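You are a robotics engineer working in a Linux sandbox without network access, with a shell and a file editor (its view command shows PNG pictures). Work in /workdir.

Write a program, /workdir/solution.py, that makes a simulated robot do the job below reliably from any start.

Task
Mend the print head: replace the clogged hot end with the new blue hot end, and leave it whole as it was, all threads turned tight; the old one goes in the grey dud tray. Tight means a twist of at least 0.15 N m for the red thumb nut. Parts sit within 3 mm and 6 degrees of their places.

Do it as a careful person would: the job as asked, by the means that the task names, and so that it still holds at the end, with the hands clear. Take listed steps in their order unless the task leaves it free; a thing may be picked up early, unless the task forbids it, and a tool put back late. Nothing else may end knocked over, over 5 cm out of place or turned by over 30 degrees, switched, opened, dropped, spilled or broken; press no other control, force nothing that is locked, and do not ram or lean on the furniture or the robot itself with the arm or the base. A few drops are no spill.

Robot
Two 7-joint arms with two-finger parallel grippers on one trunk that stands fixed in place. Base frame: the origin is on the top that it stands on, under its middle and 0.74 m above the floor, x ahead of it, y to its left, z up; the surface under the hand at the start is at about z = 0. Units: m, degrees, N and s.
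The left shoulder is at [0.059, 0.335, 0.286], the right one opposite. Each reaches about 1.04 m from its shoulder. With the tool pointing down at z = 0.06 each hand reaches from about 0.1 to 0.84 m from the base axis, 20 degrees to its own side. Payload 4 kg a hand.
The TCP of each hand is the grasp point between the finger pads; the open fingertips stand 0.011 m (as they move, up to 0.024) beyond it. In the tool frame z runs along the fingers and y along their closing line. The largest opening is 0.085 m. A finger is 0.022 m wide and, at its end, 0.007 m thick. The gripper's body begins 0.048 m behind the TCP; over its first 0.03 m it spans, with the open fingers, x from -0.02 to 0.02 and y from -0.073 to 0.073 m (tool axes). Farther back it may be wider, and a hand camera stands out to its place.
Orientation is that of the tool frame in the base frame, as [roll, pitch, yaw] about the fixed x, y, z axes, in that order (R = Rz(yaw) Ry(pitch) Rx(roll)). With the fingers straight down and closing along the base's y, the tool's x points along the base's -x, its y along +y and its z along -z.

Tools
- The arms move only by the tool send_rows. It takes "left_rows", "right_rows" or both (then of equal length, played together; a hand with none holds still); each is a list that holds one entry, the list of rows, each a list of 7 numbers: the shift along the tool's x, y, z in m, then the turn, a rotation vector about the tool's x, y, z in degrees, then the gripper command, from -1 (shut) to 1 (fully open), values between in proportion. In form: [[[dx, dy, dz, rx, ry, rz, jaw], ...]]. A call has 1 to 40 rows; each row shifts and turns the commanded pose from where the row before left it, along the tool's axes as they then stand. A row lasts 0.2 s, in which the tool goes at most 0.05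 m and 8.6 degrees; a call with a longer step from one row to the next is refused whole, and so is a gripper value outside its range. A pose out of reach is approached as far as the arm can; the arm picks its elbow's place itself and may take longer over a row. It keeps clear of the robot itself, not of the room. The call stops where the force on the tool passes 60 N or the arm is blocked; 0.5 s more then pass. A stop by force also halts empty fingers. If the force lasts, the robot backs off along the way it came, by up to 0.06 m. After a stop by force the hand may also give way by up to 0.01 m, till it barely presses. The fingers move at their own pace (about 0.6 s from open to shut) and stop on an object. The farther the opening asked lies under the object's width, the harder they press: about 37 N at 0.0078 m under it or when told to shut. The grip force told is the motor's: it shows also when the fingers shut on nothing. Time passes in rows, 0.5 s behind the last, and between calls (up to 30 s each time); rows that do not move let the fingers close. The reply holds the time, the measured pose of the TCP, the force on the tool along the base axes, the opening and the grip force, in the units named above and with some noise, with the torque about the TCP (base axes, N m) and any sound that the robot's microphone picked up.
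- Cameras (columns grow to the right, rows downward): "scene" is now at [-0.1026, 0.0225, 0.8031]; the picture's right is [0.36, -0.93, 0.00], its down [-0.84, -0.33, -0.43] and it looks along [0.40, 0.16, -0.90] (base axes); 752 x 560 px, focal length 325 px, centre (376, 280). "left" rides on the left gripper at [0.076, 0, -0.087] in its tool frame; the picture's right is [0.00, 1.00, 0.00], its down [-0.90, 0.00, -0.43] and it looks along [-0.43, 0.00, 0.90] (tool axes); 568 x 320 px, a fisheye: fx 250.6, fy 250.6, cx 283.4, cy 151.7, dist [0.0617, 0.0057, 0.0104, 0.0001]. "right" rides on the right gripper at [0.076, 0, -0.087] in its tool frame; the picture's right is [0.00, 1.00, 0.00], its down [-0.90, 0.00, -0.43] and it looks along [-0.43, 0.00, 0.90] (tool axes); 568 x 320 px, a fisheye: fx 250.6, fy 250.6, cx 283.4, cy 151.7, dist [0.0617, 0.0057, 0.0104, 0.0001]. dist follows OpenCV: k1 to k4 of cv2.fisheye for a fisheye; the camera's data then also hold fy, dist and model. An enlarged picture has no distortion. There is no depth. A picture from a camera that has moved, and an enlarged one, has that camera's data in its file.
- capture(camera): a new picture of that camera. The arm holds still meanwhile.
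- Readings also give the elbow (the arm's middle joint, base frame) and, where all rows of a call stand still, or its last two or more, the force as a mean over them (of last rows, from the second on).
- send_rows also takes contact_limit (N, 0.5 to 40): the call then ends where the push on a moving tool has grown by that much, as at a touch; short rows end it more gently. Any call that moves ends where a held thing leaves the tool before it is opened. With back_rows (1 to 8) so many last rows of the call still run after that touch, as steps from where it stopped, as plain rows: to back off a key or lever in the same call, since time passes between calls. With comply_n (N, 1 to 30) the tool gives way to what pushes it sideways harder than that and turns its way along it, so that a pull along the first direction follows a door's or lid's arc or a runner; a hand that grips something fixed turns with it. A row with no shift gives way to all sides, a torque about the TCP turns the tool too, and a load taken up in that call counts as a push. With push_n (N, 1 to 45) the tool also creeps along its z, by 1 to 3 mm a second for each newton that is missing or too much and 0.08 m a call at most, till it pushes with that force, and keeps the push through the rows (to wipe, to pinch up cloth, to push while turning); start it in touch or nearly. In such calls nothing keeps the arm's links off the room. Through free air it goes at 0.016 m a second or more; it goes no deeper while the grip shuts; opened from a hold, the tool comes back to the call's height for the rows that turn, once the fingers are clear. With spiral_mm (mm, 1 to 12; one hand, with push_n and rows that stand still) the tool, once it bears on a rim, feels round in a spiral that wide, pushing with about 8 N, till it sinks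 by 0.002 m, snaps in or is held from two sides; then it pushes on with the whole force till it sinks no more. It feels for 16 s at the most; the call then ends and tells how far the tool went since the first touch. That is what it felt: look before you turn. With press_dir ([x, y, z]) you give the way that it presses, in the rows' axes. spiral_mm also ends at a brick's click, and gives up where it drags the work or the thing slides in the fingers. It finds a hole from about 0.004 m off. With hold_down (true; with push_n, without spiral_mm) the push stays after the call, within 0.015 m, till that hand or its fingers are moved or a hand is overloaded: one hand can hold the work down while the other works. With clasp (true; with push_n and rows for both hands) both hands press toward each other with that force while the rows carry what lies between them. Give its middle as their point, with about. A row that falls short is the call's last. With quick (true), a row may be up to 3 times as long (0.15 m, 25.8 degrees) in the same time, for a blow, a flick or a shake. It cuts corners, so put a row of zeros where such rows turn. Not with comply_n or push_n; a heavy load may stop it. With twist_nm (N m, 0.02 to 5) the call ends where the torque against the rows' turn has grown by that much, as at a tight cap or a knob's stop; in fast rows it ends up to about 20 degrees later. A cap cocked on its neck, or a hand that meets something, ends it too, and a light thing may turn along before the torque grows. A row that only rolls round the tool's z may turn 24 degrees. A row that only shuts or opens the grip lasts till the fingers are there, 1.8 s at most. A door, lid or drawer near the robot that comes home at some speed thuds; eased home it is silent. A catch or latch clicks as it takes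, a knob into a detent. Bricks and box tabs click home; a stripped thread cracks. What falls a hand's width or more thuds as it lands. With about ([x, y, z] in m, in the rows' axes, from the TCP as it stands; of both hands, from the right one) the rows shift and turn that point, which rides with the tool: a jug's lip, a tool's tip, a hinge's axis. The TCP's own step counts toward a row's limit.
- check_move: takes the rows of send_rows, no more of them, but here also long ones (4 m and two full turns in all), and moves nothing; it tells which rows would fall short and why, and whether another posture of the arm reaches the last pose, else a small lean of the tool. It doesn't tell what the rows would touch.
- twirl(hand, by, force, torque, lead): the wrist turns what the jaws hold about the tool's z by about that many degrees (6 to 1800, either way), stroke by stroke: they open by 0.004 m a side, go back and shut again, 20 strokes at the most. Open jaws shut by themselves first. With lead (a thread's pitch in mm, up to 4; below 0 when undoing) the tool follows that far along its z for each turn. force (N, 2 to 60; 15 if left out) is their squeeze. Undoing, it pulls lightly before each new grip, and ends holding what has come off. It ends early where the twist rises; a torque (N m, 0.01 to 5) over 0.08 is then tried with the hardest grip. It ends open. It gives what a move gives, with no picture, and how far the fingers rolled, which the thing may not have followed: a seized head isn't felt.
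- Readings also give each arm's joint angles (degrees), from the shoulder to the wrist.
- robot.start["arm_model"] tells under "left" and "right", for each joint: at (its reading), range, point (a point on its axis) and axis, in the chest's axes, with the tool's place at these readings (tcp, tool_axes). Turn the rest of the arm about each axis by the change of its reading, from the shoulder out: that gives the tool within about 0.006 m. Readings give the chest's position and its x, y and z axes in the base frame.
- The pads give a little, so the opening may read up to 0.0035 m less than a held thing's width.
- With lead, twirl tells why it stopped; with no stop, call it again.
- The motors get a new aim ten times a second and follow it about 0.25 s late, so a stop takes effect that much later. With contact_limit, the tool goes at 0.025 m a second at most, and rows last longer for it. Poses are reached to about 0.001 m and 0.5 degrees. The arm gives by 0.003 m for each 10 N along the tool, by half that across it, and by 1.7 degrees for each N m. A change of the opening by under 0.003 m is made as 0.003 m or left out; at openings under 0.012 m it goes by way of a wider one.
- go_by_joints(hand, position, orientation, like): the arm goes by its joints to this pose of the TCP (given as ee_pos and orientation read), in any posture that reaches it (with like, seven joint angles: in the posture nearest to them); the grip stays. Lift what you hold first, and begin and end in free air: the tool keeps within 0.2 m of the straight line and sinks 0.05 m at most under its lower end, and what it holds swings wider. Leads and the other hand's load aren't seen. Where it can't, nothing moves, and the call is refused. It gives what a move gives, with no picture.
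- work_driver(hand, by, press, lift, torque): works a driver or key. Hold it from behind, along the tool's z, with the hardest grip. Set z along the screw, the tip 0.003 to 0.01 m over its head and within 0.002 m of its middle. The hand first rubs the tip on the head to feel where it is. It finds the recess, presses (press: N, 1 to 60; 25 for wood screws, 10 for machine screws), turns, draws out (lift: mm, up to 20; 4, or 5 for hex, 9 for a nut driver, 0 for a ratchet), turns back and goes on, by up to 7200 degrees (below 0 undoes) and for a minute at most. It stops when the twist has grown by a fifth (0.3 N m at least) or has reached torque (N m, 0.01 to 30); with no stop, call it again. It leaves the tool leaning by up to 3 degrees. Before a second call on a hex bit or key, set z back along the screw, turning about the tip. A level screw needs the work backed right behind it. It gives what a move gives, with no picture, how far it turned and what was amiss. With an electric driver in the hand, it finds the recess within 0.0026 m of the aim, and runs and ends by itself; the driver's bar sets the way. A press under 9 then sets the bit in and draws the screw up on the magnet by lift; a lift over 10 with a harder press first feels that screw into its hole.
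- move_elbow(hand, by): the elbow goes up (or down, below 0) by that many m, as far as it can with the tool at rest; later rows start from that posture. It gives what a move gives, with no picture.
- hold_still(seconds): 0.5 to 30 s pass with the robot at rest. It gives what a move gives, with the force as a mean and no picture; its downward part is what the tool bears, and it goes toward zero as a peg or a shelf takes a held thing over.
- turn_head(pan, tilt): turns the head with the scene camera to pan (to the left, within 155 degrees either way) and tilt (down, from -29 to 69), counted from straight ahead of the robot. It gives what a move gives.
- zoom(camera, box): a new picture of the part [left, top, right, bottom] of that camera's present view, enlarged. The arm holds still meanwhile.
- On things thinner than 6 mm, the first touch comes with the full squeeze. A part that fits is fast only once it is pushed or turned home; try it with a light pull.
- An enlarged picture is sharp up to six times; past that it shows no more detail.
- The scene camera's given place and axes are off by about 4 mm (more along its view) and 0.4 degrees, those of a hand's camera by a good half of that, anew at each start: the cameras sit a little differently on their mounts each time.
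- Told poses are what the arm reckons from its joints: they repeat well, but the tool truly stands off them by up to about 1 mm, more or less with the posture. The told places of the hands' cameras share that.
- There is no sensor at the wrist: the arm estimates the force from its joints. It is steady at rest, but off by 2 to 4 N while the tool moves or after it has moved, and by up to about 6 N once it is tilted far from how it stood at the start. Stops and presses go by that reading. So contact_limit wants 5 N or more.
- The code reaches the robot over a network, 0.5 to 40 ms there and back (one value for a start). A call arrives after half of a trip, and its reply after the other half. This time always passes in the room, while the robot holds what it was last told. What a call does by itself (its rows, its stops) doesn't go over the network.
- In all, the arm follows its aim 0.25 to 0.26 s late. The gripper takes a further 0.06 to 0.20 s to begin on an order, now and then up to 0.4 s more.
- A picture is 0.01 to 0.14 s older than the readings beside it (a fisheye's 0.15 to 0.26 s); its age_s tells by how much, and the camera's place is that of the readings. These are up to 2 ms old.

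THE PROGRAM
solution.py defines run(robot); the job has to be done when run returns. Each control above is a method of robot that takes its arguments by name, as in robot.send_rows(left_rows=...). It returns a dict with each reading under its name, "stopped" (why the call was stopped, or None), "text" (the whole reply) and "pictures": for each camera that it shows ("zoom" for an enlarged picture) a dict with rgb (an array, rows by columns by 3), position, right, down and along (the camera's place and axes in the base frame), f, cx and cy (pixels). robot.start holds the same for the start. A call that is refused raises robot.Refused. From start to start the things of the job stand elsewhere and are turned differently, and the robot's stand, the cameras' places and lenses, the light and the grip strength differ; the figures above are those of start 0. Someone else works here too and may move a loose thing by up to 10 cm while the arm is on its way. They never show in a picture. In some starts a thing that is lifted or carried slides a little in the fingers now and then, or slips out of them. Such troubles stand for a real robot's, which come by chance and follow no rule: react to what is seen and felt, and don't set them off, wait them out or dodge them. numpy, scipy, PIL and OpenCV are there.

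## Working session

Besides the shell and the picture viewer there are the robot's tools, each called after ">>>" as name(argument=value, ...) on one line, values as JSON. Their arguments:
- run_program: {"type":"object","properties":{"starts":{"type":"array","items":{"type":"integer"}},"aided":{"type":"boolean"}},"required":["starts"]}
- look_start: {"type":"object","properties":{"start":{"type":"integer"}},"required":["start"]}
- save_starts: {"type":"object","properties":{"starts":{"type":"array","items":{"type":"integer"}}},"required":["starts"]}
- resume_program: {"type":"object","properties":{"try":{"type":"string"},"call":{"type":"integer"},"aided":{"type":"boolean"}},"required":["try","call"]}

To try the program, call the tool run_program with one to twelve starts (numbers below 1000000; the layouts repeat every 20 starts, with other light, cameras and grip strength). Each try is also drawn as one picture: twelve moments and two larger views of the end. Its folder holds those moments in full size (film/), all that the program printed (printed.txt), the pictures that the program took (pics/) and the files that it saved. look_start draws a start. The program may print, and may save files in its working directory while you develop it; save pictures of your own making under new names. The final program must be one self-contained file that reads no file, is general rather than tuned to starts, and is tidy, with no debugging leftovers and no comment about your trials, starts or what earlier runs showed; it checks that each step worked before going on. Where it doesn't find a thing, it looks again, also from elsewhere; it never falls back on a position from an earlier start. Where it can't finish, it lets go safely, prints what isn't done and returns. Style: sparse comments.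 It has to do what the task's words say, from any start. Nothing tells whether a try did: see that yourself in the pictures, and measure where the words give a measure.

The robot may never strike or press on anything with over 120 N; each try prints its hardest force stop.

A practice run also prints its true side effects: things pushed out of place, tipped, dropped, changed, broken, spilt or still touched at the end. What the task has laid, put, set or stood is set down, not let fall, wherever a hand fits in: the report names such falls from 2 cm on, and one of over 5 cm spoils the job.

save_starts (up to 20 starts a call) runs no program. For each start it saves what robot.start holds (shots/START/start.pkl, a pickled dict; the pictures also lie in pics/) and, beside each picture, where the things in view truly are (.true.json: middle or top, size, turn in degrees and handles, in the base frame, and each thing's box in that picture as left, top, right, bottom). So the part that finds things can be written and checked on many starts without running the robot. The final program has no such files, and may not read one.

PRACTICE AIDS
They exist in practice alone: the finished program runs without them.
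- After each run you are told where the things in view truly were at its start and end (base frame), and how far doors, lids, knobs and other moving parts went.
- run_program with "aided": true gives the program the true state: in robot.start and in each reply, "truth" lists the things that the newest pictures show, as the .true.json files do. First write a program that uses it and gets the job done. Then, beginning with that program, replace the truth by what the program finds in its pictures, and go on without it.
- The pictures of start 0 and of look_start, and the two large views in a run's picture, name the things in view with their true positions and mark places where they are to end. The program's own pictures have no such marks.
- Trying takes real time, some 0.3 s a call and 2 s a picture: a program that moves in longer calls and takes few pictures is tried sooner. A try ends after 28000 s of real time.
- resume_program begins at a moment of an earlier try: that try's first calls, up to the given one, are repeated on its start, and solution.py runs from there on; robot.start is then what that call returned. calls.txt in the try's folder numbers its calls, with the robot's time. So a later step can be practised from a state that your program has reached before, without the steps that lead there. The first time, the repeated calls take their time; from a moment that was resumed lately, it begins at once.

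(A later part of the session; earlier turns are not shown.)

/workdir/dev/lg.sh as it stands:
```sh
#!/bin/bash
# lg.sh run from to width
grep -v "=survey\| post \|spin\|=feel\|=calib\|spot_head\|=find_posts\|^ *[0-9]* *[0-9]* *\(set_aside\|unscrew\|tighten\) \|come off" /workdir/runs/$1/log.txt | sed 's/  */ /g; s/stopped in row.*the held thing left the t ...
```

```bash
cd /workdir && dev/lg.sh 023_start26 483 600 230; echo; dev/lg.sh 023_start28 60 310 230
```

```text
 483 783 =inspect [279.5 30. 57.3] ['1:0.91', 'z57.4 p-0 r-0'] 
 483 783 =locate fan shroud 279.4 30.3 57.7 ypr 0.3 0.0 0.0 err [-0.6 0.2 0.7] Tyaw 0.0 Ttilt 0 
 483 783 #### step 9 real 1527
 489 791 =inspect [265.7 133.4 15.6] ['1:0.85', 'z15.7 p-0 r180'] 
 489 791 =locate left nut 265.5 133.2 15.7 ypr -168.9 -0.3 179.8 err [-0.5 0.2 0.2] Tyaw 16.0 Ttilt 180 
 490 791 pick left nut grip[ 252.6 133.2 35.3 -180. 55. 0. ] o39 c13.1
 498 805 =pick w 22.4 j[ 76. 65. -34. 101. -93. -86. 17.] 
 502 812 >> send_rows [0.2355, 0.1667, 0.0754] 0.0224 [-0.1, 1.4, 0.3] right hand out of reach, approached as far as the arm can: row 20 (row 20: joint 7 at its end (1 is at the shoulder); short by 0.001 m and 4.0 degrees)
 502 812 !! set_aside the arm did not get where it was sent
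 509 822 =lower [-0.1 -0.1 -0.3] at [ 228. 209.3 35.2 -152.6 55. 0. ] j[ 63. 76. -56. 108. -61. -98. 33.] 
 511 835 >> joints [0.3402, -0.1506, 0.3999] [180.0, -0.1, 90.0] [20.6, 2.9, -12.5, 86.6, 0.6, 90.5, 57.0] 
 518 847 =inspect [239.9 214.9 15.6] ['1:0.86', 'z15.1 p-0 r180'] 
 518 847 =locate left nut 240.4 215.4 15.1 ypr -147.3 -0.1 179.9 err [-0.6 -0.6 -0.4] Tyaw 49.0 Ttilt 180 
 519 847 pick left nut grip[ 237.1 202.9 34.8 -105. 55. 0. ] o39 c12.8
 528 859 =pick w 22.4 j[ 35. 71. -47. 130. -12. -66. 51.] 
 535 872 =lower [0. 0.1 0.4] at [221.6 161. 34.1 -15.2 -45. 0. ] j[102. 59. 13. 84. 36. 60. 46.] 
 537 879 >> joints [0.3399, -0.1505, 0.4] [-179.9, 0.2, 90.1] [22.3, 3.0, -11.0, 86.5, 0.7, 90.8, 56.8] 
 545 891 =inspect [242.4 155.1 25.3] ['1:0.76', 'z22.0 p-50 r-78', '165:0.76', 'z22.0 p66 r-72'] 
 545 891 =locate left nut 246.3 155.1 22.0 ypr -85.8 65.8 -71.8 err [ 0.9 -0.1 0.5] Tyaw 167.0 Ttilt 90 
 546 891 pick left nut grip[254.5 153.3 39.6 -12.5 30. 0. ] o39 c2.5
 552 900 =pick w 22.1 j[ 38. 58. -26. 79. -6. 58. 116.] 
 558 907 =lower [ 0.5 -0. 26.9] at [235.5 158. 36.4 -12.6 -45. 0. ] j[104. 55. 17. 88. 36. 57. 50.] 
 560 914 >> joints [0.3401, -0.1499, 0.4002] [179.8, -0.1, 90.2] [23.4, 2.7, -9.6, 86.7, 0.5, 90.4, 57.2] stops so far: 2
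 567 926 =inspect [250.4 155.1 50.3] ['1:0.00', 'z-20.6 p-16 r4', '165:0.75', 'z21.4 p78 r108'] 
 567 926 =locate left nut 228.1 158.5 21.4 ypr -83.1 78.3 107.6 err [ 0.5 -0.1 0.6] Tyaw 170.0 Ttilt 90 
 568 926 pick left nut grip[ 215.6 160.8 36.1 -190.4 45. 0. ] o39 c4.7
 577 942 =pick w 22.1 j[ 98. 57. 3. 88. -132. -61. 39.] 
 589 954 =lower [ 0.4 -0.8 -0.9] at [ 212. 125.1 35.2 -100.3 -45. 0. ] j[ 64. 81. -40. 36. -145. -115. 171.] 
 590 955 >> send_rows [0.2117, 0.1229, 0.0985] 0.0391 [-2.3, 0.5, 2.8] right hand out of reach, approached as far as the arm can: row 2 (row 2: joint 6, 7 at its end (1 is at the shoulder); short by 0.01 m and 0.0 degrees) | stops
 591 955 >> send_rows [0.2108, 0.1212, 0.1069] 0.0391 [-2.0, 0.3, 3.8] right hand out of reach, approached as far as the arm can: row 1 (row 1: joint 6, 7 at its end (1 is at the shoulder); short by 0.029 m and 0.0 degrees) | stop
 592 956 >> send_rows [0.2097, 0.1202, 0.1183] 0.0391 [-1.7, -1.3, 2.5] right hand out of reach, approached as far as the arm can: row 1 (row 1: joint 6, 7 at its end (1 is at the shoulder); short by 0.025 m and 0.0 degrees) | sto
 593 957 >> send_rows [0.2095, 0.1181, 0.1297] 0.0391 [-2.3, 0.3, 2.6] right hand out of reach, approached as far as the arm can: row 1 (row 1: joint 6, 7 at its end (1 is at the shoulder); short by 0.024 m and 0.0 degrees) | stop
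 594 958 >> send_rows [0.2094, 0.1167, 0.1388] 0.0391 [-2.9, 0.2, 1.2] right hand out of reach, approached as far as the arm can: row 1 (row 1: joint 6, 7 at its end (1 is at the shoulder); short by 0.03 m and 0.0 degrees) | stops
 595 958 >> send_rows [0.209, 0.115, 0.1501] 0.0391 [-2.2, 1.4, 2.4] right hand out of reach, approached as far as the arm can: row 1 (row 1: joint 6, 7 at its end (1 is at the shoulder); short by 0.026 m and 0.0 degrees) | stops 
 596 959 >> send_rows [0.2077, 0.1126, 0.1602] 0.0391 [-2.0, 0.8, 3.5] right hand out of reach, approached as far as the arm can: row 1 (row 1: joint 6, 7 at its end (1 is at the shoulder); short by 0.025 m and 0.0 degrees) | stop
 597 960 >> send_rows [0.2068, 0.1115, 0.1699] 0.0391 [-2.1, 0.0, 3.1] right hand out of reach, approached as far as the arm can: row 1 (row 1: joint 6, 7 at its end (1 is at the shoulder); short by 0.031 m and 0.0 degrees) | stop
 597 960 withdraw 
 598 960 >> send_rows [0.2059, 0.1091, 0.1782] 0.0391 [-2.8, -0.3, 1.2] right hand out of reach, approached as far as the arm can: row 1 (row 1: joint 6, 7 at its end (1 is at the shoulder); short by 0.03 m and 0.0 degrees) | stop

 84 182 DROP left nut at -5.4 51.4 90.7 ypr -69.0 0.1 0.4
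 85 184 !! unscrew
 93 192 =inspect [325.5 -68.8 66.8] NONE T [([0.326, 0.034, 0.019], -114.0, 180), ([0.33, -0.16, 0.065], -89.0, 0)] 
 104 205 =inspect [325. 32.4 26.1] ['164:0.87', 'z16.3 p1 r180'] 
 104 205 =locate left nut 326.9 35.0 16.3 ypr -172.3 0.8 180.0 err [0.9 1. 0.8] Tyaw -24.0 Ttilt 180 
 105 205 pick left nut grip[318.6 35. 37.5 0. -15. 0. ] o39 c3.4
 111 215 =pick w 22.4 j[ 62. 38. -2. 114. 37. 25. 82.] 
 117 229 =lower [ 0.3 0.2 -1.7] at [ 285. 35.4 39.2 -180.3 55. 0. ] j[ 74. 60. -28. 120. -90. -79. 3.] 
 119 241 >> joints [0.3403, -0.1501, 0.3998] [179.8, 0.0, 89.8] [134.4, -12.4, 87.6, 88.7, 12.6, 91.6, 43.5] 
 121 245 >> send_rows [0.3347, -0.0257, 0.273] 0.0852 [0.0, -0.3, -1.3] right hand out of reach, approached as far as the arm can: row 9 (row 9: joint 1 at its end (1 is at the shoulder); short by 0.006 m and 1.0 degrees)
 121 245 !! inspect the arm did not get where it was sent
 121 245 !! locate the arm did not get where it was sent
 122 246 >> send_rows [0.3357, -0.0254, 0.37] 0.0852 [-0.6, 1.6, -0.8] right hand out of reach, approached as far as the arm can: row 4 (row 4: joint 1 at its end (1 is at the shoulder); short by 0.031 m and 0.0 degrees)
 123 248 >> joints [0.3401, -0.15, 0.3995] [179.9, 0.1, 89.8] [135.1, -12.9, 87.7, 88.6, 13.0, 91.9, 42.8] 
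 125 252 >> send_rows [0.3346, -0.0267, 0.257] 0.0852 [-0.4, 0.8, 0.8] right hand out of reach, approached as far as the arm can: row 9 (row 9: joint 1 at its end (1 is at the shoulder); short by 0.005 m and 1.0 degrees)
 125 252 !! inspect the arm did not get where it was sent
 125 252 !! locate the arm did not get where it was sent
 126 253 >> send_rows [0.3365, -0.0271, 0.3885] 0.0852 [2.2, 0.3, -0.7] right hand out of reach, approached as far as the arm can: row 4 (row 4: joint 1 at its end (1 is at the shoulder); short by 0.011 m and 0.0 degrees)
 127 256 >> joints [0.3396, -0.1499, 0.3995] [179.9, 0.0, 89.7] [134.7, -12.8, 87.4, 88.7, 12.9, 91.8, 42.8] 
 127 256 #### step 2 real 500
 135 266 =inspect [ 330.8 -160.2 70.1] ['1:0.82', 'z70.6 p-11 r-8', '165:0.82', 'z70.7 p-11 r-8'] 
 135 266 =locate right nut 331.3 -159.8 70.1 ypr 4.8 0.0 0.0 err [1.3 0.2 1.6] Tyaw 1.0 Ttilt 0 
 177 390 DROP right nut at 0.5 -55.4 90.6 ypr -89.8 -0.1 -0.1
 178 391 !! unscrew
 195 414 =inspect [ 331.4 -175.6 66.7] ['164:0.74', 'z20.8 p78 r-157', '164:0.78', 'z21.5 p87 r121'] cpu 5
 195 414 =locate right nut 348.7 -196.5 21.5 ypr -18.2 87.3 121.4 err [ 1.3 -0.2 0.6] Tyaw 40.0 Ttilt 90 cpu 5
 195 414 !! set_aside there is no room to grip the right nut
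 203 427 =inspect [ 348.7 -196.5 21.5] ['1:0.80', 'z21.5 p88 r159', '165:0.80', 'z21.5 p87 r120'] 
 203 427 =locate right nut 349.0 -196.5 21.5 ypr -19.9 87.0 119.8 err [ 1.7 -0.3 0.6] Tyaw 40.0 Ttilt 90 
 203 427 !! set_aside there is no room to grip the right nut
 203 427 #### step 3 real 887
 211 439 =inspect [ 330.9 -120.2 58.1] ['1:0.91', 'z57.5 p-1 r0'] 
 211 439 =locate fan shroud 331.1 -119.9 58.1 ypr 0.3 0.0 0.0 err [1.1 1. 1.1] Tyaw 0.0 Ttilt 0 
 212 439 pick fan shroud grip[ 331.1 -119.9 83.4 -179.7 0. 0. ] o46 c1.7
 219 453 =pick w 29.9 j[175. -39. 123. 125. 49. 44. -85.] 
 222 456 DROP fan shroud at 0.2 -40.4 95.7 ypr 0.4 0.0 0.0
 223 457 !! set_aside
 232 471 =inspect [ 331. -160.6 71.8] ['1575:0.91', 'z50.5 p23 r18'] cpu 7
 232 471 =locate fan shroud 350.8 -155.9 50.5 ypr 29.4 22.6 18.1 err [0.5 0.4 0.1] Tyaw 22.0 Ttilt 29 cpu 7
 233 471 pick fan shroud grip[ 357.6 -160.9 74.5 -157.7 -15. -16.7] o46 c7.9
 240 491 =pick w 29.9 j[163. -46. 134. 112. 19. 51. -13.] 
 246 501 =lower [-0.2 0.5 -0.9] at [ 393.2 -271.2 54.9 -157.7 0. 0. ] j[159. -36. 142. 127. 45. 31. -30.] 
 255 515 =inspect [ 395.2 -269.6 28.3] ['1:0.91', 'z26.4 p-1 r1'] 
 255 515 =locate fan shroud 393.0 -271.3 27.1 ypr 21.9 0.0 0.0 err [ 0.8 -0.4 1.1] Tyaw 22.0 Ttilt 0 
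 255 515 #### step 4 real 1018
 257 521 >> send_rows [0.3699, -0.0454, 0.1076] 0.0852 [0.7, -0.4, 0.5] right hand out of reach, approached as far as the arm can: row 19 (row 19: joint 1 at its end (1 is at the shoulder); short by 0.008 m and 1.0 degrees)
 257 521 !! inspect the arm did not get where it was sent
 257 521 !! locate the arm did not get where it was sent
 259 527 >> joints [0.3395, -0.1501, 0.4003] [179.9, -0.1, 89.9] [134.4, -13.0, 87.0, 88.6, 12.9, 91.9, 42.9] 
 261 530 >> send_rows [0.3351, -0.0263, 0.2724] 0.0852 [2.1, 2.3, 1.1] right hand out of reach, approached as far as the arm can: row 9 (row 9: joint 1 at its end (1 is at the shoulder); short by 0.006 m and 1.0 degrees)
 261 530 !! inspect the arm did not get where it was sent
 261 530 !! locate the arm did not get where it was sent
 262 532 >> send_rows [0.3349, -0.0283, 0.3898] 0.0852 [-0.1, -0.8, -0.9] right hand out of reach, approached as far as the arm can: row 4 (row 4: joint 1 at its end (1 is at the shoulder); short by 0.011 m and 0.0 degrees)
 263 535 >> joints [0.3397, -0.1498, 0.3995] [179.9, -0.2, 90.1] [134.4, -12.9, 87.1, 88.7, 12.8, 91.7, 43.1] 
 265 538 >> send_rows [0.3354, -0.028, 0.2585] 0.0852 [0.3, 0.6, -2.4] right hand out of reach, approached as far as the arm can: row 9 (row 9: joint 1 at its end (1 is at the shoulder); short by 0.007 m and 2.0 degrees)
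 265 538 !! inspect the arm did not get where it was sent
 265 538 !! locate the arm did not get where it was sent
 266 539 >> send_rows [0.3358, -0.0288, 0.3825] 0.0852 [0.2, 0.8, -0.1] right hand out of reach, approached as far as the arm can: row 4 (row 4: joint 1 at its end (1 is at the shoulder); short by 0.018 m and 0.0 degrees)
 267 542 >> joints [0.3404, -0.1503, 0.3997] [-179.7, 0.0, 89.8] [135.7, -13.1, 88.3, 88.4, 13.0, 92.1, 42.9] 
 269 545 >> send_rows [0.3454, -0.0268, 0.2711] 0.0852 [-0.8, -0.7, 0.1] right hand out of reach, approached as far as the arm can: row 9 (row 9: joint 1 at its end (1 is at the shoulder); short by 0.006 m and 1.0 degrees)
 269 545 !! inspect the arm did not get where it was sent
 269 545 !! locate the arm did not get where it was sent
 270 547 >> send_rows [0.3459, -0.0278, 0.3673] 0.0852 [1.3, 0.1, -0.1] right hand out of reach, approached as far as the arm can: row 4 (row 4: joint 1 at its end (1 is at the shoulder); short by 0.032 m and 0.0 degrees)
 271 549 >> joints [0.3403, -0.1501, 0.4001] [-180.0, 0.1, 90.0] [135.5, -12.9, 88.2, 88.4, 13.0, 92.1, 43.1] 
 273 553 >> send_rows [0.3292, -0.026, 0.2705] 0.0852 [-0.8, -0.6, 0.5] right hand out of reach, approached as far as the arm can: row 9 (row 9: joint 1 at its end (1 is at the shoulder); short by 0.006 m and 1.0 degrees)
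 273 553 !! inspect the arm did not get where it was sent
 273 553 !! locate the arm did not get where it was sent
 274 554 >> send_rows [0.3299, -0.0263, 0.3805] 0.0852 [-1.1, 1.4, -1.8] right hand out of reach, approached as far as the arm can: row 4 (row 4: joint 1 at its end (1 is at the shoulder); short by 0.019 m and 0.0 degrees)
 275 557 >> joints [0.3394, -0.1495, 0.3999] [179.8, 0.1, 89.8] [134.6, -12.6, 87.4, 88.7, 12.8, 91.8, 43.0] 
 277 560 >> send_rows [0.34, -0.0256, 0.2648] 0.0852 [0.0, 1.0, 0.7] right hand out of reach, approached as far as the arm can: row 9 (row 9: joint 1 at its end (1 is at the shoulder); short by 0.005 m and 1.0 degrees)
 277 560 !! inspect the arm did not get where it was sent
 277 560 !! locate the arm did not get where it was sent
 278 561 >> send_rows [0.3409, -0.0253, 0.3704] 0.0852 [0.0, 1.0, 0.5] right hand out of reach, approached as far as the arm can: row 4 (row 4: joint 1 at its end (1 is at the shoulder); short by 0.03 m and 0.0 degrees)
 279 564 >> joints [0.3402, -0.1501, 0.4002] [179.7, -0.1, 90.1] [134.1, -12.7, 87.0, 88.7, 12.8, 91.7, 43.3] 
 281 568 >> send_rows [0.3348, -0.0246, 0.2686] 0.0852 [-0.1, -0.3, -0.2] right hand out of reach, approached as far as the arm can: row 10 (row 10: joint 1 at its end (1 is at the shoulder); short by 0.023 m and 5.0 degrees)
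 281 568 !! inspect the arm did not get where it was sent
 281 568 !! locate the arm did not get where it was sent
 282 569 >> send_rows [0.3357, -0.0253, 0.3784] 0.0852 [2.2, 0.9, -1.3] right hand out of reach, approached as far as the arm can: row 4 (row 4: joint 1 at its end (1 is at the shoulder); short by 0.022 m and 0.0 degrees)
 283 571 >> joints [0.3392, -0.1499, 0.3996] [-179.9, 0.2, 89.9] [135.2, -12.4, 88.4, 88.6, 12.5, 91.9, 43.4] 
 285 575 >> send_rows [0.3351, -0.0265, 0.2584] 0.0852 [1.6, 0.4, 1.0] right hand out of reach, approached as far as the arm can: row 9 (row 9: joint 1 at its end (1 is at the shoulder); short by 0.006 m and 2.0 degrees)
 285 575 !! inspect the arm did not get where it was sent
 285 575 !! locate the arm did not get where it was sent
 286 576 >> send_rows [0.3378, -0.0267, 0.3908] 0.0852 [-0.8, 0.1, -1.1] right hand out of reach, approached as far as the arm can: row 4 (row 4: joint 1 at its end (1 is at the shoulder); short by 0.01 m and 1.0 degrees)
 287 579 >> joints [0.3398, -0.1499, 0.3993] [179.9, -0.1, 90.0] [134.5, -12.8, 87.5, 88.8, 12.7, 91.6, 43.2] 
 289 582 >> send_rows [0.345, -0.0272, 0.2699] 0.0852 [0.2, -0.4, 0.1] right hand out of reach, approached as far as the arm can: row 9 (row 9: joint 1 at its end (1 is at the shoulder); short by 0.006 m and 1.0 degrees)
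 289 582 !! inspect the arm did not get where it was sent
 289 582 !! locate the arm did not get where it was sent
 290 584 >> send_rows [0.3463, -0.0275, 0.3695] 0.0852 [0.8, 0.0, -0.2] right hand out of reach, approached as far as the arm can: row 4 (row 4: joint 1 at its end (1 is at the shoulder); short by 0.031 m and 1.0 degrees)
 291 586 >> joints [0.3403, -0.1499, 0.3996] [179.7, 0.0, 90.2] [134.4, -12.7, 87.2, 88.7, 12.9, 91.6, 43.4] 
 293 590 >> send_rows [0.3286, -0.0251, 0.2691] 0.0852 [0.5, 0.9, 1.1] right hand out of reach, approached as far as the arm can: row 9 (row 9: joint 1 at its end (1 is at the shoulder); short by 0.004 m and 1.0 degrees)
 293 590 !! inspect the arm did not get where it was sent
 293 590 !! locate the arm did not get where it was sent
 294 591 >> send_rows [0.3298, -0.026, 0.3897] 0.0852 [0.2, 1.7, -0.6] right hand out of reach, approached as far as the arm can: row 4 (row 4: joint 1 at its end (1 is at the shoulder); short by 0.01 m and 0.0 degrees)
 295 594 >> joints [0.3396, -0.1503, 0.3995] [179.9, -0.1, 90.1] [134.0, -12.3, 87.5, 88.8, 12.3, 91.6, 43.9] 
 297 597 >> send_rows [0.3399, -0.0263, 0.266] 0.0852 [0.5, 0.3, -1.3] right hand out of reach, approached as far as the arm can: row 9 (row 9: joint 1 at its end (1 is at the shoulder); short by 0.006 m and 2.0 degrees)
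 297 597 !! inspect the arm did not get where it was sent
 297 597 !! locate the arm did not get where it was sent
 298 598 >> send_rows [0.3392, -0.0278, 0.3779] 0.0852 [0.2, 1.3, 0.5] right hand out of reach, approached as far as the arm can: row 4 (row 4: joint 1 at its end (1 is at the shoulder); short by 0.023 m and 0.0 degrees)
 299 601 >> joints [0.3397, -0.1503, 0.3993] [179.9, 0.2, 89.8] [135.0, -12.7, 87.8, 88.7, 12.9, 91.9, 43.0] 
 301 605 >> send_rows [0.3358, -0.0231, 0.2701] 0.0852 [-1.4, 1.2, -0.2] right hand out of reach, approached as far as the arm can: row 10 (row 10: joint 1 at its end (1 is at the shoulder); short by 0.024 m and 5.0 degrees)
 301 605 !! inspect the arm did not get where it was sent
 301 605 !! locate the arm did not get where it was sent
 301 605 withdraw 
 302 606 >> send_rows [0.3356, -0.0247, 0.3847] 0.0852 [-0.2, 0.1, -1.4] right hand out of reach, approached as far as the arm can: row 4 (row 4: joint 1 at its end (1 is at the shoulder); short by 0.016 m and 0.0 degrees)
 303 609 >> joints [0.3395, -0.15, 0.3995] [179.8, 0.0, 90.3] [134.3, -12.7, 87.1, 88.8, 12.8, 91.7, 43.4] 
 305 611 end real 1147
```

```bash
cd /workdir && sed -n 552,562p runs/023_start26/calls.txt | cut -c1-300; dev/lg.sh 023_start31 0 800 200 | grep -v "=inspect"
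```

```text
552 899.9 s send_rows
553 899.9 s check_move
554 901.4 s send_rows
555 904.2 s send_rows
556 905.5 s send_rows
557 906.2 s send_rows
558 907.3 s send_rows
559 909.6 s send_rows
560 914.0 s go_by_joints
561 919.9 s send_rows
562 920.9 s hold_still
 0 0 #### step 0 real 0
 26 40 #### step 1 real 61
 32 46 =locate left nut 279.3 19.8 69.7 ypr -5.5 0.0 0.0 err [-0.7 -0.2 1.2] Tyaw 0.0 Ttilt 0 
 80 169 DROP left nut at -8.3 62.3 83.5 ypr -131.4 -0.0 -0.1
 81 170 !! unscrew
 90 179 =locate left nut 274.1 81.3 15.9 ypr -176.1 0.3 -179.7 err [-0.9 -0.7 0.4] Tyaw 35.0 Ttilt 180 
 90 179 #### step 2 real 353
 97 187 =locate right nut 279.1 -59.7 69.7 ypr 11.7 0.0 0.0 err [-0.9 0.3 1.2] Tyaw 0.0 Ttilt 0 
 153 318 DROP right nut at 1.4 -78.4 74.2 ypr 131.7 0.2 -0.1
 154 319 !! unscrew
 162 330 =locate right nut 281.0 -99.5 22.7 ypr -37.9 0.0 0.0 err [-1. -0.5 0.2] Tyaw -5.0 Ttilt 0 
 162 330 #### step 3 real 735
 168 339 =locate fan shroud 279.7 -20.3 57.7 ypr 0.1 0.0 0.0 err [-0.3 -0.3 0.7] Tyaw 0.0 Ttilt 0 
 169 339 pick fan shroud grip[ 279.7 -20.3 83. -179.9 0. 0. ] o46 c1.8
 178 351 =pick w 29.9 j[ 72. 30. 24. 118. -20. 36. -35.] 
 181 354 DROP fan shroud at 14.2 -23.3 95.3 ypr 0.1 -0.1 0.3
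 182 355 !! set_aside
 190 367 =locate fan shroud 292.3 -41.5 67.3 ypr -6.4 13.3 -3.4 err [-1. -0.4 -0. ] Tyaw -6.0 Ttilt 14 cpu 7
 191 367 pick fan shroud grip[ 298.9 -40.7 91.8 -185.6 -15. 3.3] o46 c4.1
 200 387 =pick w 29.9 j[ 59. 36. 23. 107. -26. 56. -26.] 
 206 397 =lower [-0.6 -1. -1. ] at [ 354.6 -150.1 52.8 -185.6 0. 0. ] j[ 48. 32. 22. 126. -26. 27. -11.] 
 214 409 =locate fan shroud 354.2 -150.6 26.7 ypr -5.8 0.0 0.0 err [-0.8 0.5 0.7] Tyaw -6.0 Ttilt 0 
 214 409 #### step 4 real 870
 221 419 =locate left nut 273.8 81.2 16.1 ypr -167.0 -0.1 -179.8 err [-1.2 -0.7 0.6] Tyaw 35.0 Ttilt 180 
 221 419 #### step 5 real 885
 227 425 =locate right nut 280.7 -99.4 22.7 ypr -29.2 0.0 0.0 err [-1.3 -0.4 0.2] Tyaw -5.0 Ttilt 0 
 227 425 #### step 6 real 895
 233 432 =locate clogged hot end 279.6 -19.4 41.7 ypr 0.9 0.0 0.0 err [-2.9 -0.5 0.7] Tyaw 1.0 Ttilt 0 
 237 436 pick clogged hot end grip[259.6 -19.7 63.5 0.9 0. 0. ] o38 c-1.9
 244 446 =pick w 21.9 j[ 44. 32. -18. 119. 20. 31. 104.] 
 246 449 DROP clogged hot end at 19.8 47.4 89.2 ypr -24.7 0.2 -0.2
 260 468 =locate clogged hot end 341.5 61.0 21.7 ypr -79.5 0.0 0.0 err [-0.5 2.4 -3.3] Tyaw 9.0 Ttilt 90 cpu 9
 264 478 pick clogged hot end grip[337.8 80.6 43.5 -79.5 0. 0. ] o38 c-2.3
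 269 486 =pick w 21.9 j[58. 44. 3. 96. -4. 41. 48.] 
 276 496 =lower [ 0.1 -0.2 0.1] at [334.1 171.5 47.3 -90. 0. 0. ] j[65. 51. 7. 78. -7. 52. 34.] 
 283 504 =locate clogged hot end 334.4 150.0 25.7 ypr -90.2 0.0 0.0 err [-0.6 1.5 0.7] Tyaw -180.0 Ttilt 90 cpu 3
 283 504 #### step 7 real 1032
 293 519 =locate new hot end 387.1 -230.4 21.7 ypr -146.4 0.0 0.0 err [-0.2 1.1 0.7] Tyaw -146.0 Ttilt 0 cpu 4
 299 531 pick new hot end grip[ 403.7 -219.3 43.5 -146.4 0. 0. ] o38 c-2.4
 308 543 =pick w 21.9 j[ 34. 34. 22. 123. -27. 28. 42.] 
 308 543 insert new hot end 279.8 -20.7 41.7 ypr -0.1 0.0 0.0 None
 310 544 =look_at_held 0.70 inhand 20.1 0.5 -22.4 ypr 1.2 0.1 -0.1 err [-0.8 0.3 0.7] Tyaw -146.0 Ttilt 0 c1.00 
 312 549 DROP new hot end at 30.5 -58.4 90.1 ypr -34.4 -0.2 -0.0
 313 550 !! insert
 320 557 =locate new hot end 298.6 -115.5 31.6 ypr -49.7 33.0 -42.5 err [-1.8 0.4 1.1] Tyaw 156.0 Ttilt 129 cpu 4
 321 557 pick new hot end grip[ 286.6 -100.3 63.9 -49.7 0. 0. ] o38 c0.9
 330 570 =pick w 30.8 j[ 45. 27. 0. 128. -0. 24. 85.] 
 336 579 =lower [0.1 0. 1. ] at [ 241.6 -137.4 42.6 -49.9 -30. 0. ] j[ 91. 39. 22. 131. 23. 31. 37.] 
 338 586 >> joints [0.3397, -0.1498, 0.4002] [179.9, 0.1, 89.9] [-3.6, 4.5, -39.6, 85.9, 3.0, 90.7, 54.0] 
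 353 608 =locate new hot end 256.5 -167.7 21.7 ypr -50.4 0.0 0.0 err [-1.4 0.8 0.7] Tyaw 130.0 Ttilt 180 cpu 8
 359 621 pick new hot end grip[ 243.7 -152.3 43.5 -50.4 0. 0. ] o38 c-2.1
 368 631 =pick w 21.9 j[ 48. 27. 5. 141. -10. 12. 96.] 
 368 631 insert new hot end 279.7 -20.6 41.7 ypr -0.2 0.0 0.0 None
 370 632 =look_at_held 0.29 inhand 20.1 0.4 -22.0 ypr 0.4 0.2 0.1 err [-1.5 0.6 0.7] Tyaw 129.0 Ttilt 180 c1.00 
 374 636 =look_at_held 0.19 inhand 20.2 0.2 -22.0 ypr 0.0 0.2 0.1 err [-1.6 -0.7 0.6] Tyaw 179.0 Ttilt 180 c1.00 
 383 647 =insert dz 0.33 
 391 655 =locate new hot end 280.0 -20.0 41.7 ypr 0.7 0.0 0.0 err [-1.5 -0. 0.7] Tyaw -180.0 Ttilt 180 
 391 655 #### step 8 real 1295
 397 661 =locate fan shroud 354.5 -150.7 26.7 ypr -5.4 0.0 0.0 err [-1.5 0.4 0.7] Tyaw -5.0 Ttilt 0 
 406 675 pick fan shroud grip[ 354.5 -150.7 52. -95.4 0. 0. ] o46 c-2.2
 412 684 =pick w 29.9 j[ 35. 31. 5. 125. -6. 24. 60.] 
 412 684 insert fan shroud 279.6 -20.6 57.7 ypr -0.2 0.0 0.0 None
 414 685 =look_at_held 1.11 inhand 0.8 0.1 -26.0 ypr 90.1 0.0 -0.2 err [-0.3 -0.4 -0.1] Tyaw -5.0 Ttilt 0 c0.88 
 416 690 DROP fan shroud at -0.1 -0.4 94.7 ypr -0.1 -0.2 -0.2
 417 691 !! insert
 424 699 =locate fan shroud 293.7 -24.1 64.0 ypr 2.9 22.8 0.9 err [-0.6 -0.6 -0.5] Tyaw 3.0 Ttilt 23 cpu 7
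 425 699 pick fan shroud grip[ 300.9 -24.1 88.2 -177.4 -15. -0.9] o46 c4.0
 433 718 =pick w 29.9 j[ 59. 36. 23. 106. -28. 56. -17.] 
 439 728 =lower [ 0.5 0.5 -0.8] at [ 357.4 -150.1 54.1 -177.5 0. 0. ] j[ 48. 32. 23. 125. -26. 28. -2.] 
 446 739 =locate fan shroud 354.7 -149.6 26.7 ypr 2.4 0.0 0.0 err [-0.3 -0. 0.7] Tyaw 2.0 Ttilt 0 
 453 748 pick fan shroud grip[ 354.7 -149.6 52. -87.6 0. 0. ] o46 c-2.2
 458 756 =pick w 29.9 j[ 39. 31. 11. 125. -14. 25. 75.] 
 458 756 insert fan shroud 279.8 -20.7 57.7 ypr -0.1 0.0 0.0 None
 460 757 =look_at_held 1.07 inhand 0.5 0.1 -25.6 ypr 90.3 0.2 -0.3 err [-1.3 -0.7 -0.1] Tyaw 2.0 Ttilt 0 c0.89 
 464 762 =look_at_held 0.59 inhand 0.1 0.1 -25.2 ypr 90.4 0.2 -0.3 err [-0.3 -0.7 0.1] Tyaw 0.0 Ttilt 0 c0.88 
 471 771 =insert dz 2.17 
 479 780 =locate fan shroud 279.2 -20.3 57.7 ypr -0.5 0.0 0.0 err [-0.8 -0.2 0.7] Tyaw -1.0 Ttilt 0 
 479 780 #### step 9 real 1513
 485 788 =locate left nut 273.4 81.4 15.7 ypr -160.4 -0.0 -179.8 err [-0.6 -0.6 0.2] Tyaw 36.0 Ttilt 180 
 486 788 pick left nut grip[ 260.4 81.4 35.3 -180. 55. 0. ] o39 c13.1
 495 802 =pick w 23.6 j[ 68. 69. -45. 111. -87. -96. 10.] 
 499 812 >> send_rows [0.2344, 0.1261, 0.068] 0.0236 [-4.5, -0.3, -0.2] right hand out of reach, approached as far as the arm can: row 28 (row 28: the arm would meet the robot's body; short by 0.001 m
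 499 812 !! set_aside the arm did not get where it was sent
 504 827 =lower [-0.1 0.9 0.1] at [ 222.9 128.1 34.9 -194.6 55. 0. ] j[ 102. 62. 5. 88. 49. 68. -149.] 
 506 838 >> joints [0.3404, -0.1499, 0.3997] [180.0, 0.1, 89.9] [-4.2, 4.7, -40.2, 85.9, 3.1, 90.6, 54.0] 
 515 852 =locate left nut 234.9 126.0 15.4 ypr -176.7 1.6 -180.0 err [-0.2 0. -0.1] Tyaw 20.0 Ttilt 180 
 518 852 pick left nut grip[ 225.7 116.8 35.1 -135. 55. 0. ] o39 c12.9
 525 864 =pick w 22.4 j[ 58. 74. -47. 138. -45. -101. 21.] 
 532 879 =lower [0.1 0.7 0.9] at [214.6 100.2 34.1 45.2 -45. 0. ] j[ 70. 53. -27. 138. 130. 66. 11.] 
 534 886 >> joints [0.34, -0.1507, 0.3999] [179.9, 0.1, 90.0] [-6.2, 4.7, -42.4, 85.9, 3.3, 90.6, 54.0] 
 542 898 =locate left nut 231.2 118.3 21.6 ypr -144.1 87.9 170.2 err [-0.3 -0.2 0.7] Tyaw -134.0 Ttilt 90 
 543 898 pick left nut grip[ 237. 124.3 39.6 -134.4 -30. 0. ] o39 c5.1
 549 909 =pick w 21.9 j[ 67. 62. 10. 63. -17. 86. -9.] 
 555 921 =lower [ 0.2 1. -0.7] at [ 223.3 112.7 33.1 -134.7 55. 0. ] j[ 99. 58. 7. 140. -39. -63. -19.] 
 557 931 >> joints [0.3399, -0.1501, 0.3994] [180.0, 0.0, 90.2] [-4.9, 4.6, -40.8, 85.9, 3.0, 90.6, 54.4] 
 565 943 =locate left nut 234.6 125.4 22.7 ypr 51.5 0.0 0.0 err [-0.4 -0.6 0.2] Tyaw -113.0 Ttilt 0 
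 569 946 pick left nut grip[ 234.6 125.4 41.4 -105. 0. 0. ] o39 c-2.5
 574 954 =pick w 23.6 j[73. 43. 6. 97. -6. 40. 12.] 
 574 954 insert left nut 278.9 19.4 74.7 ypr -0.1 0.0 0.0 -119.82
 576 955 =look_at_held 0.43 inhand 0.2 0.1 -18.5 ypr 156.5 -0.2 0.1 err [-0.7 -0.8 0.3] Tyaw -113.0 Ttilt 0 c1.00 
 578 958 DROP left nut at -16.9 79.0 83.5 ypr 42.4 -0.1 0.3
 579 960 !! insert
 592 977 =locate left nut 245.0 71.0 22.0 ypr -122.8 77.4 99.1 err [-0.4 -0.4 1.2] Tyaw 138.0 Ttilt 90 cpu 5
 594 977 pick left nut grip[ 235.6 79.4 36.8 -221.7 45. 0. ] o39 c4.8
 601 992 =pick w 21.9 j[ 102. 61. 24. 83. 16. 68. -136.] 
 608 1008 =lower [-0.2 0.2 -0.3] at [224.1 89.7 35.3 -41.8 -45. 0. ] j[96. 60. 10. 80. 26. 73. 35.] 
 610 1016 >> joints [0.3399, -0.1503, 0.3997] [-179.8, 0.0, 90.1] [-4.4, 4.7, -40.2, 85.8, 2.9, 90.8, 54.4] 
 619 1028 =locate left nut 235.3 79.8 22.7 ypr -161.1 0.0 0.0 err [ 0.3 -0.2 0.2] Tyaw 26.0 Ttilt 0 
 623 1032 pick left nut grip[ 235.3 79.8 41.4 -105. 0. 0. ] o39 c-2.5
 632 1043 =pick w 24.0 j[ 72. 40. 8. 106. -9. 35. 16.] 
 632 1043 insert left nut 279.1 18.9 74.7 ypr -0.1 0.0 0.0 -119.87
 634 1044 =look_at_held 0.37 inhand -0.0 0.1 -18.1 ypr -55.9 0.0 0.1 err [-0.7 -0.6 0.3] Tyaw 26.0 Ttilt 1 c1.00 
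 638 1048 =look_at_held 0.06 inhand -0.0 0.0 -18.1 ypr -55.9 0.0 0.1 err [-0.9 -0.3 1. ] Tyaw 11.0 Ttilt 1 c0.64 
 644 1054 =insert dz -0.30 
 656 1076 =locate left nut 279.4 19.3 74.3 ypr -4.1 0.0 0.0 err [-0.6 -0.7 0.8] Tyaw -139.0 Ttilt 0 
 656 1076 #### step 10 real 2009
 662 1081 =locate right nut 279.7 -99.3 22.7 ypr -38.9 0.0 0.0 err [-1.3 -0.3 0.2] Tyaw -6.0 Ttilt 0 
 662 1081 pick right nut grip[279.7 -99.3 41.4 -90. 0. 0. ] o39 c-2.3
 669 1090 =pick w 23.6 j[ 51. 31. 7. 130. -10. 20. 54.] 
 675 1098 =lower [-0. 0.6 -0. ] at [ 279.8 -125. 41.1 -89.9 0. 0. ] j[ 48. 30. 7. 133. -11. 18. 58.] 
 682 1107 =locate right nut 279.8 -124.4 22.7 ypr -40.3 0.0 0.0 err [-1.2 -0.4 0.2] Tyaw -6.0 Ttilt 0 
 685 1110 pick right nut grip[ 279.8 -124.4 41.4 -135. 0. 0. ] o39 c-2.5
 690 1119 =pick w 23.6 j[ 53. 30. 14. 134. -22. 18. 25.] 
 690 1119 insert right nut 278.9 -60.8 74.7 ypr -0.1 0.0 0.0 -126.73
 692 1120 =look_at_held 0.45 inhand 0.2 0.1 -18.9 ypr 94.7 0.0 -0.2 err [-1.3 -0.9 0.3] Tyaw -6.0 Ttilt 0 c1.00 
 694 1123 DROP right nut at -0.6 -53.0 90.6 ypr -33.4 0.1 -0.4
 695 1124 !! insert
 702 1133 =locate right nut 263.2 -96.8 19.0 ypr -72.6 55.4 8.4 err [-0.2 0.1 -3. ] Tyaw 82.0 Ttilt 54 
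 703 1133 pick right nut grip[ 263.8 -102.1 38.6 -82.7 0. 0. ] o39 c4.7
 710 1144 =pick w 22.4 j[ 53. 30. 7. 133. -13. 17. 63.] 
 717 1160 =lower [ 0.3 -0.5 -2.7] at [ 266.1 -135. 41.4 -262.4 -45. 0. ] j[-41. 66. -52. 145. -30. -6. -44.] 
 719 1171 >> joints [0.3397, -0.15, 0.4002] [-179.8, -0.1, 89.9] [-7.9, 5.0, -44.2, 85.7, 3.3, 90.8, 53.7] 
 727 1182 =locate right nut 265.0 -129.5 22.7 ypr 105.1 0.0 0.0 err [-0. -0.5 0.2] Tyaw -105.0 Ttilt 0 
 730 1186 pick right nut grip[ 265. -129.5 41.4 -135. 0. 0. ] o39 c-2.5
 736 1195 =pick w 22.4 j[ 52. 29. 10. 136. -17. 16. 19.] 
 736 1195 insert right nut 278.9 -60.7 74.7 ypr -0.1 0.0 0.0 -126.71
 738 1196 =look_at_held 0.61 inhand 0.7 0.1 -18.5 ypr -120.0 0.0 0.1 err [-1.4 -0.8 0.3] Tyaw -114.0 Ttilt 0 c1.00 
 742 1200 =look_at_held 0.03 inhand 0.7 0.1 -18.5 ypr -120.0 0.0 0.1 err [-1.4 -0.3 0.8] Tyaw -106.0 Ttilt 0 c0.83 
 751 1210 =insert dz -0.40 
 763 1233 =locate right nut 279.5 -59.8 74.1 ypr 0.4 0.0 0.0 err [-0.5 0.2 0.6] Tyaw 105.0 Ttilt 0 
 763 1233 #### step 11 real 2254
 775 1253 =locate clogged hot end 334.0 150.0 25.7 ypr -90.4 0.0 0.0 err [-1. 1.5 0.7] Tyaw 179.0 Ttilt 90 cpu 11
 775 1253 withdraw 
 777 1264 end real 2311
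```

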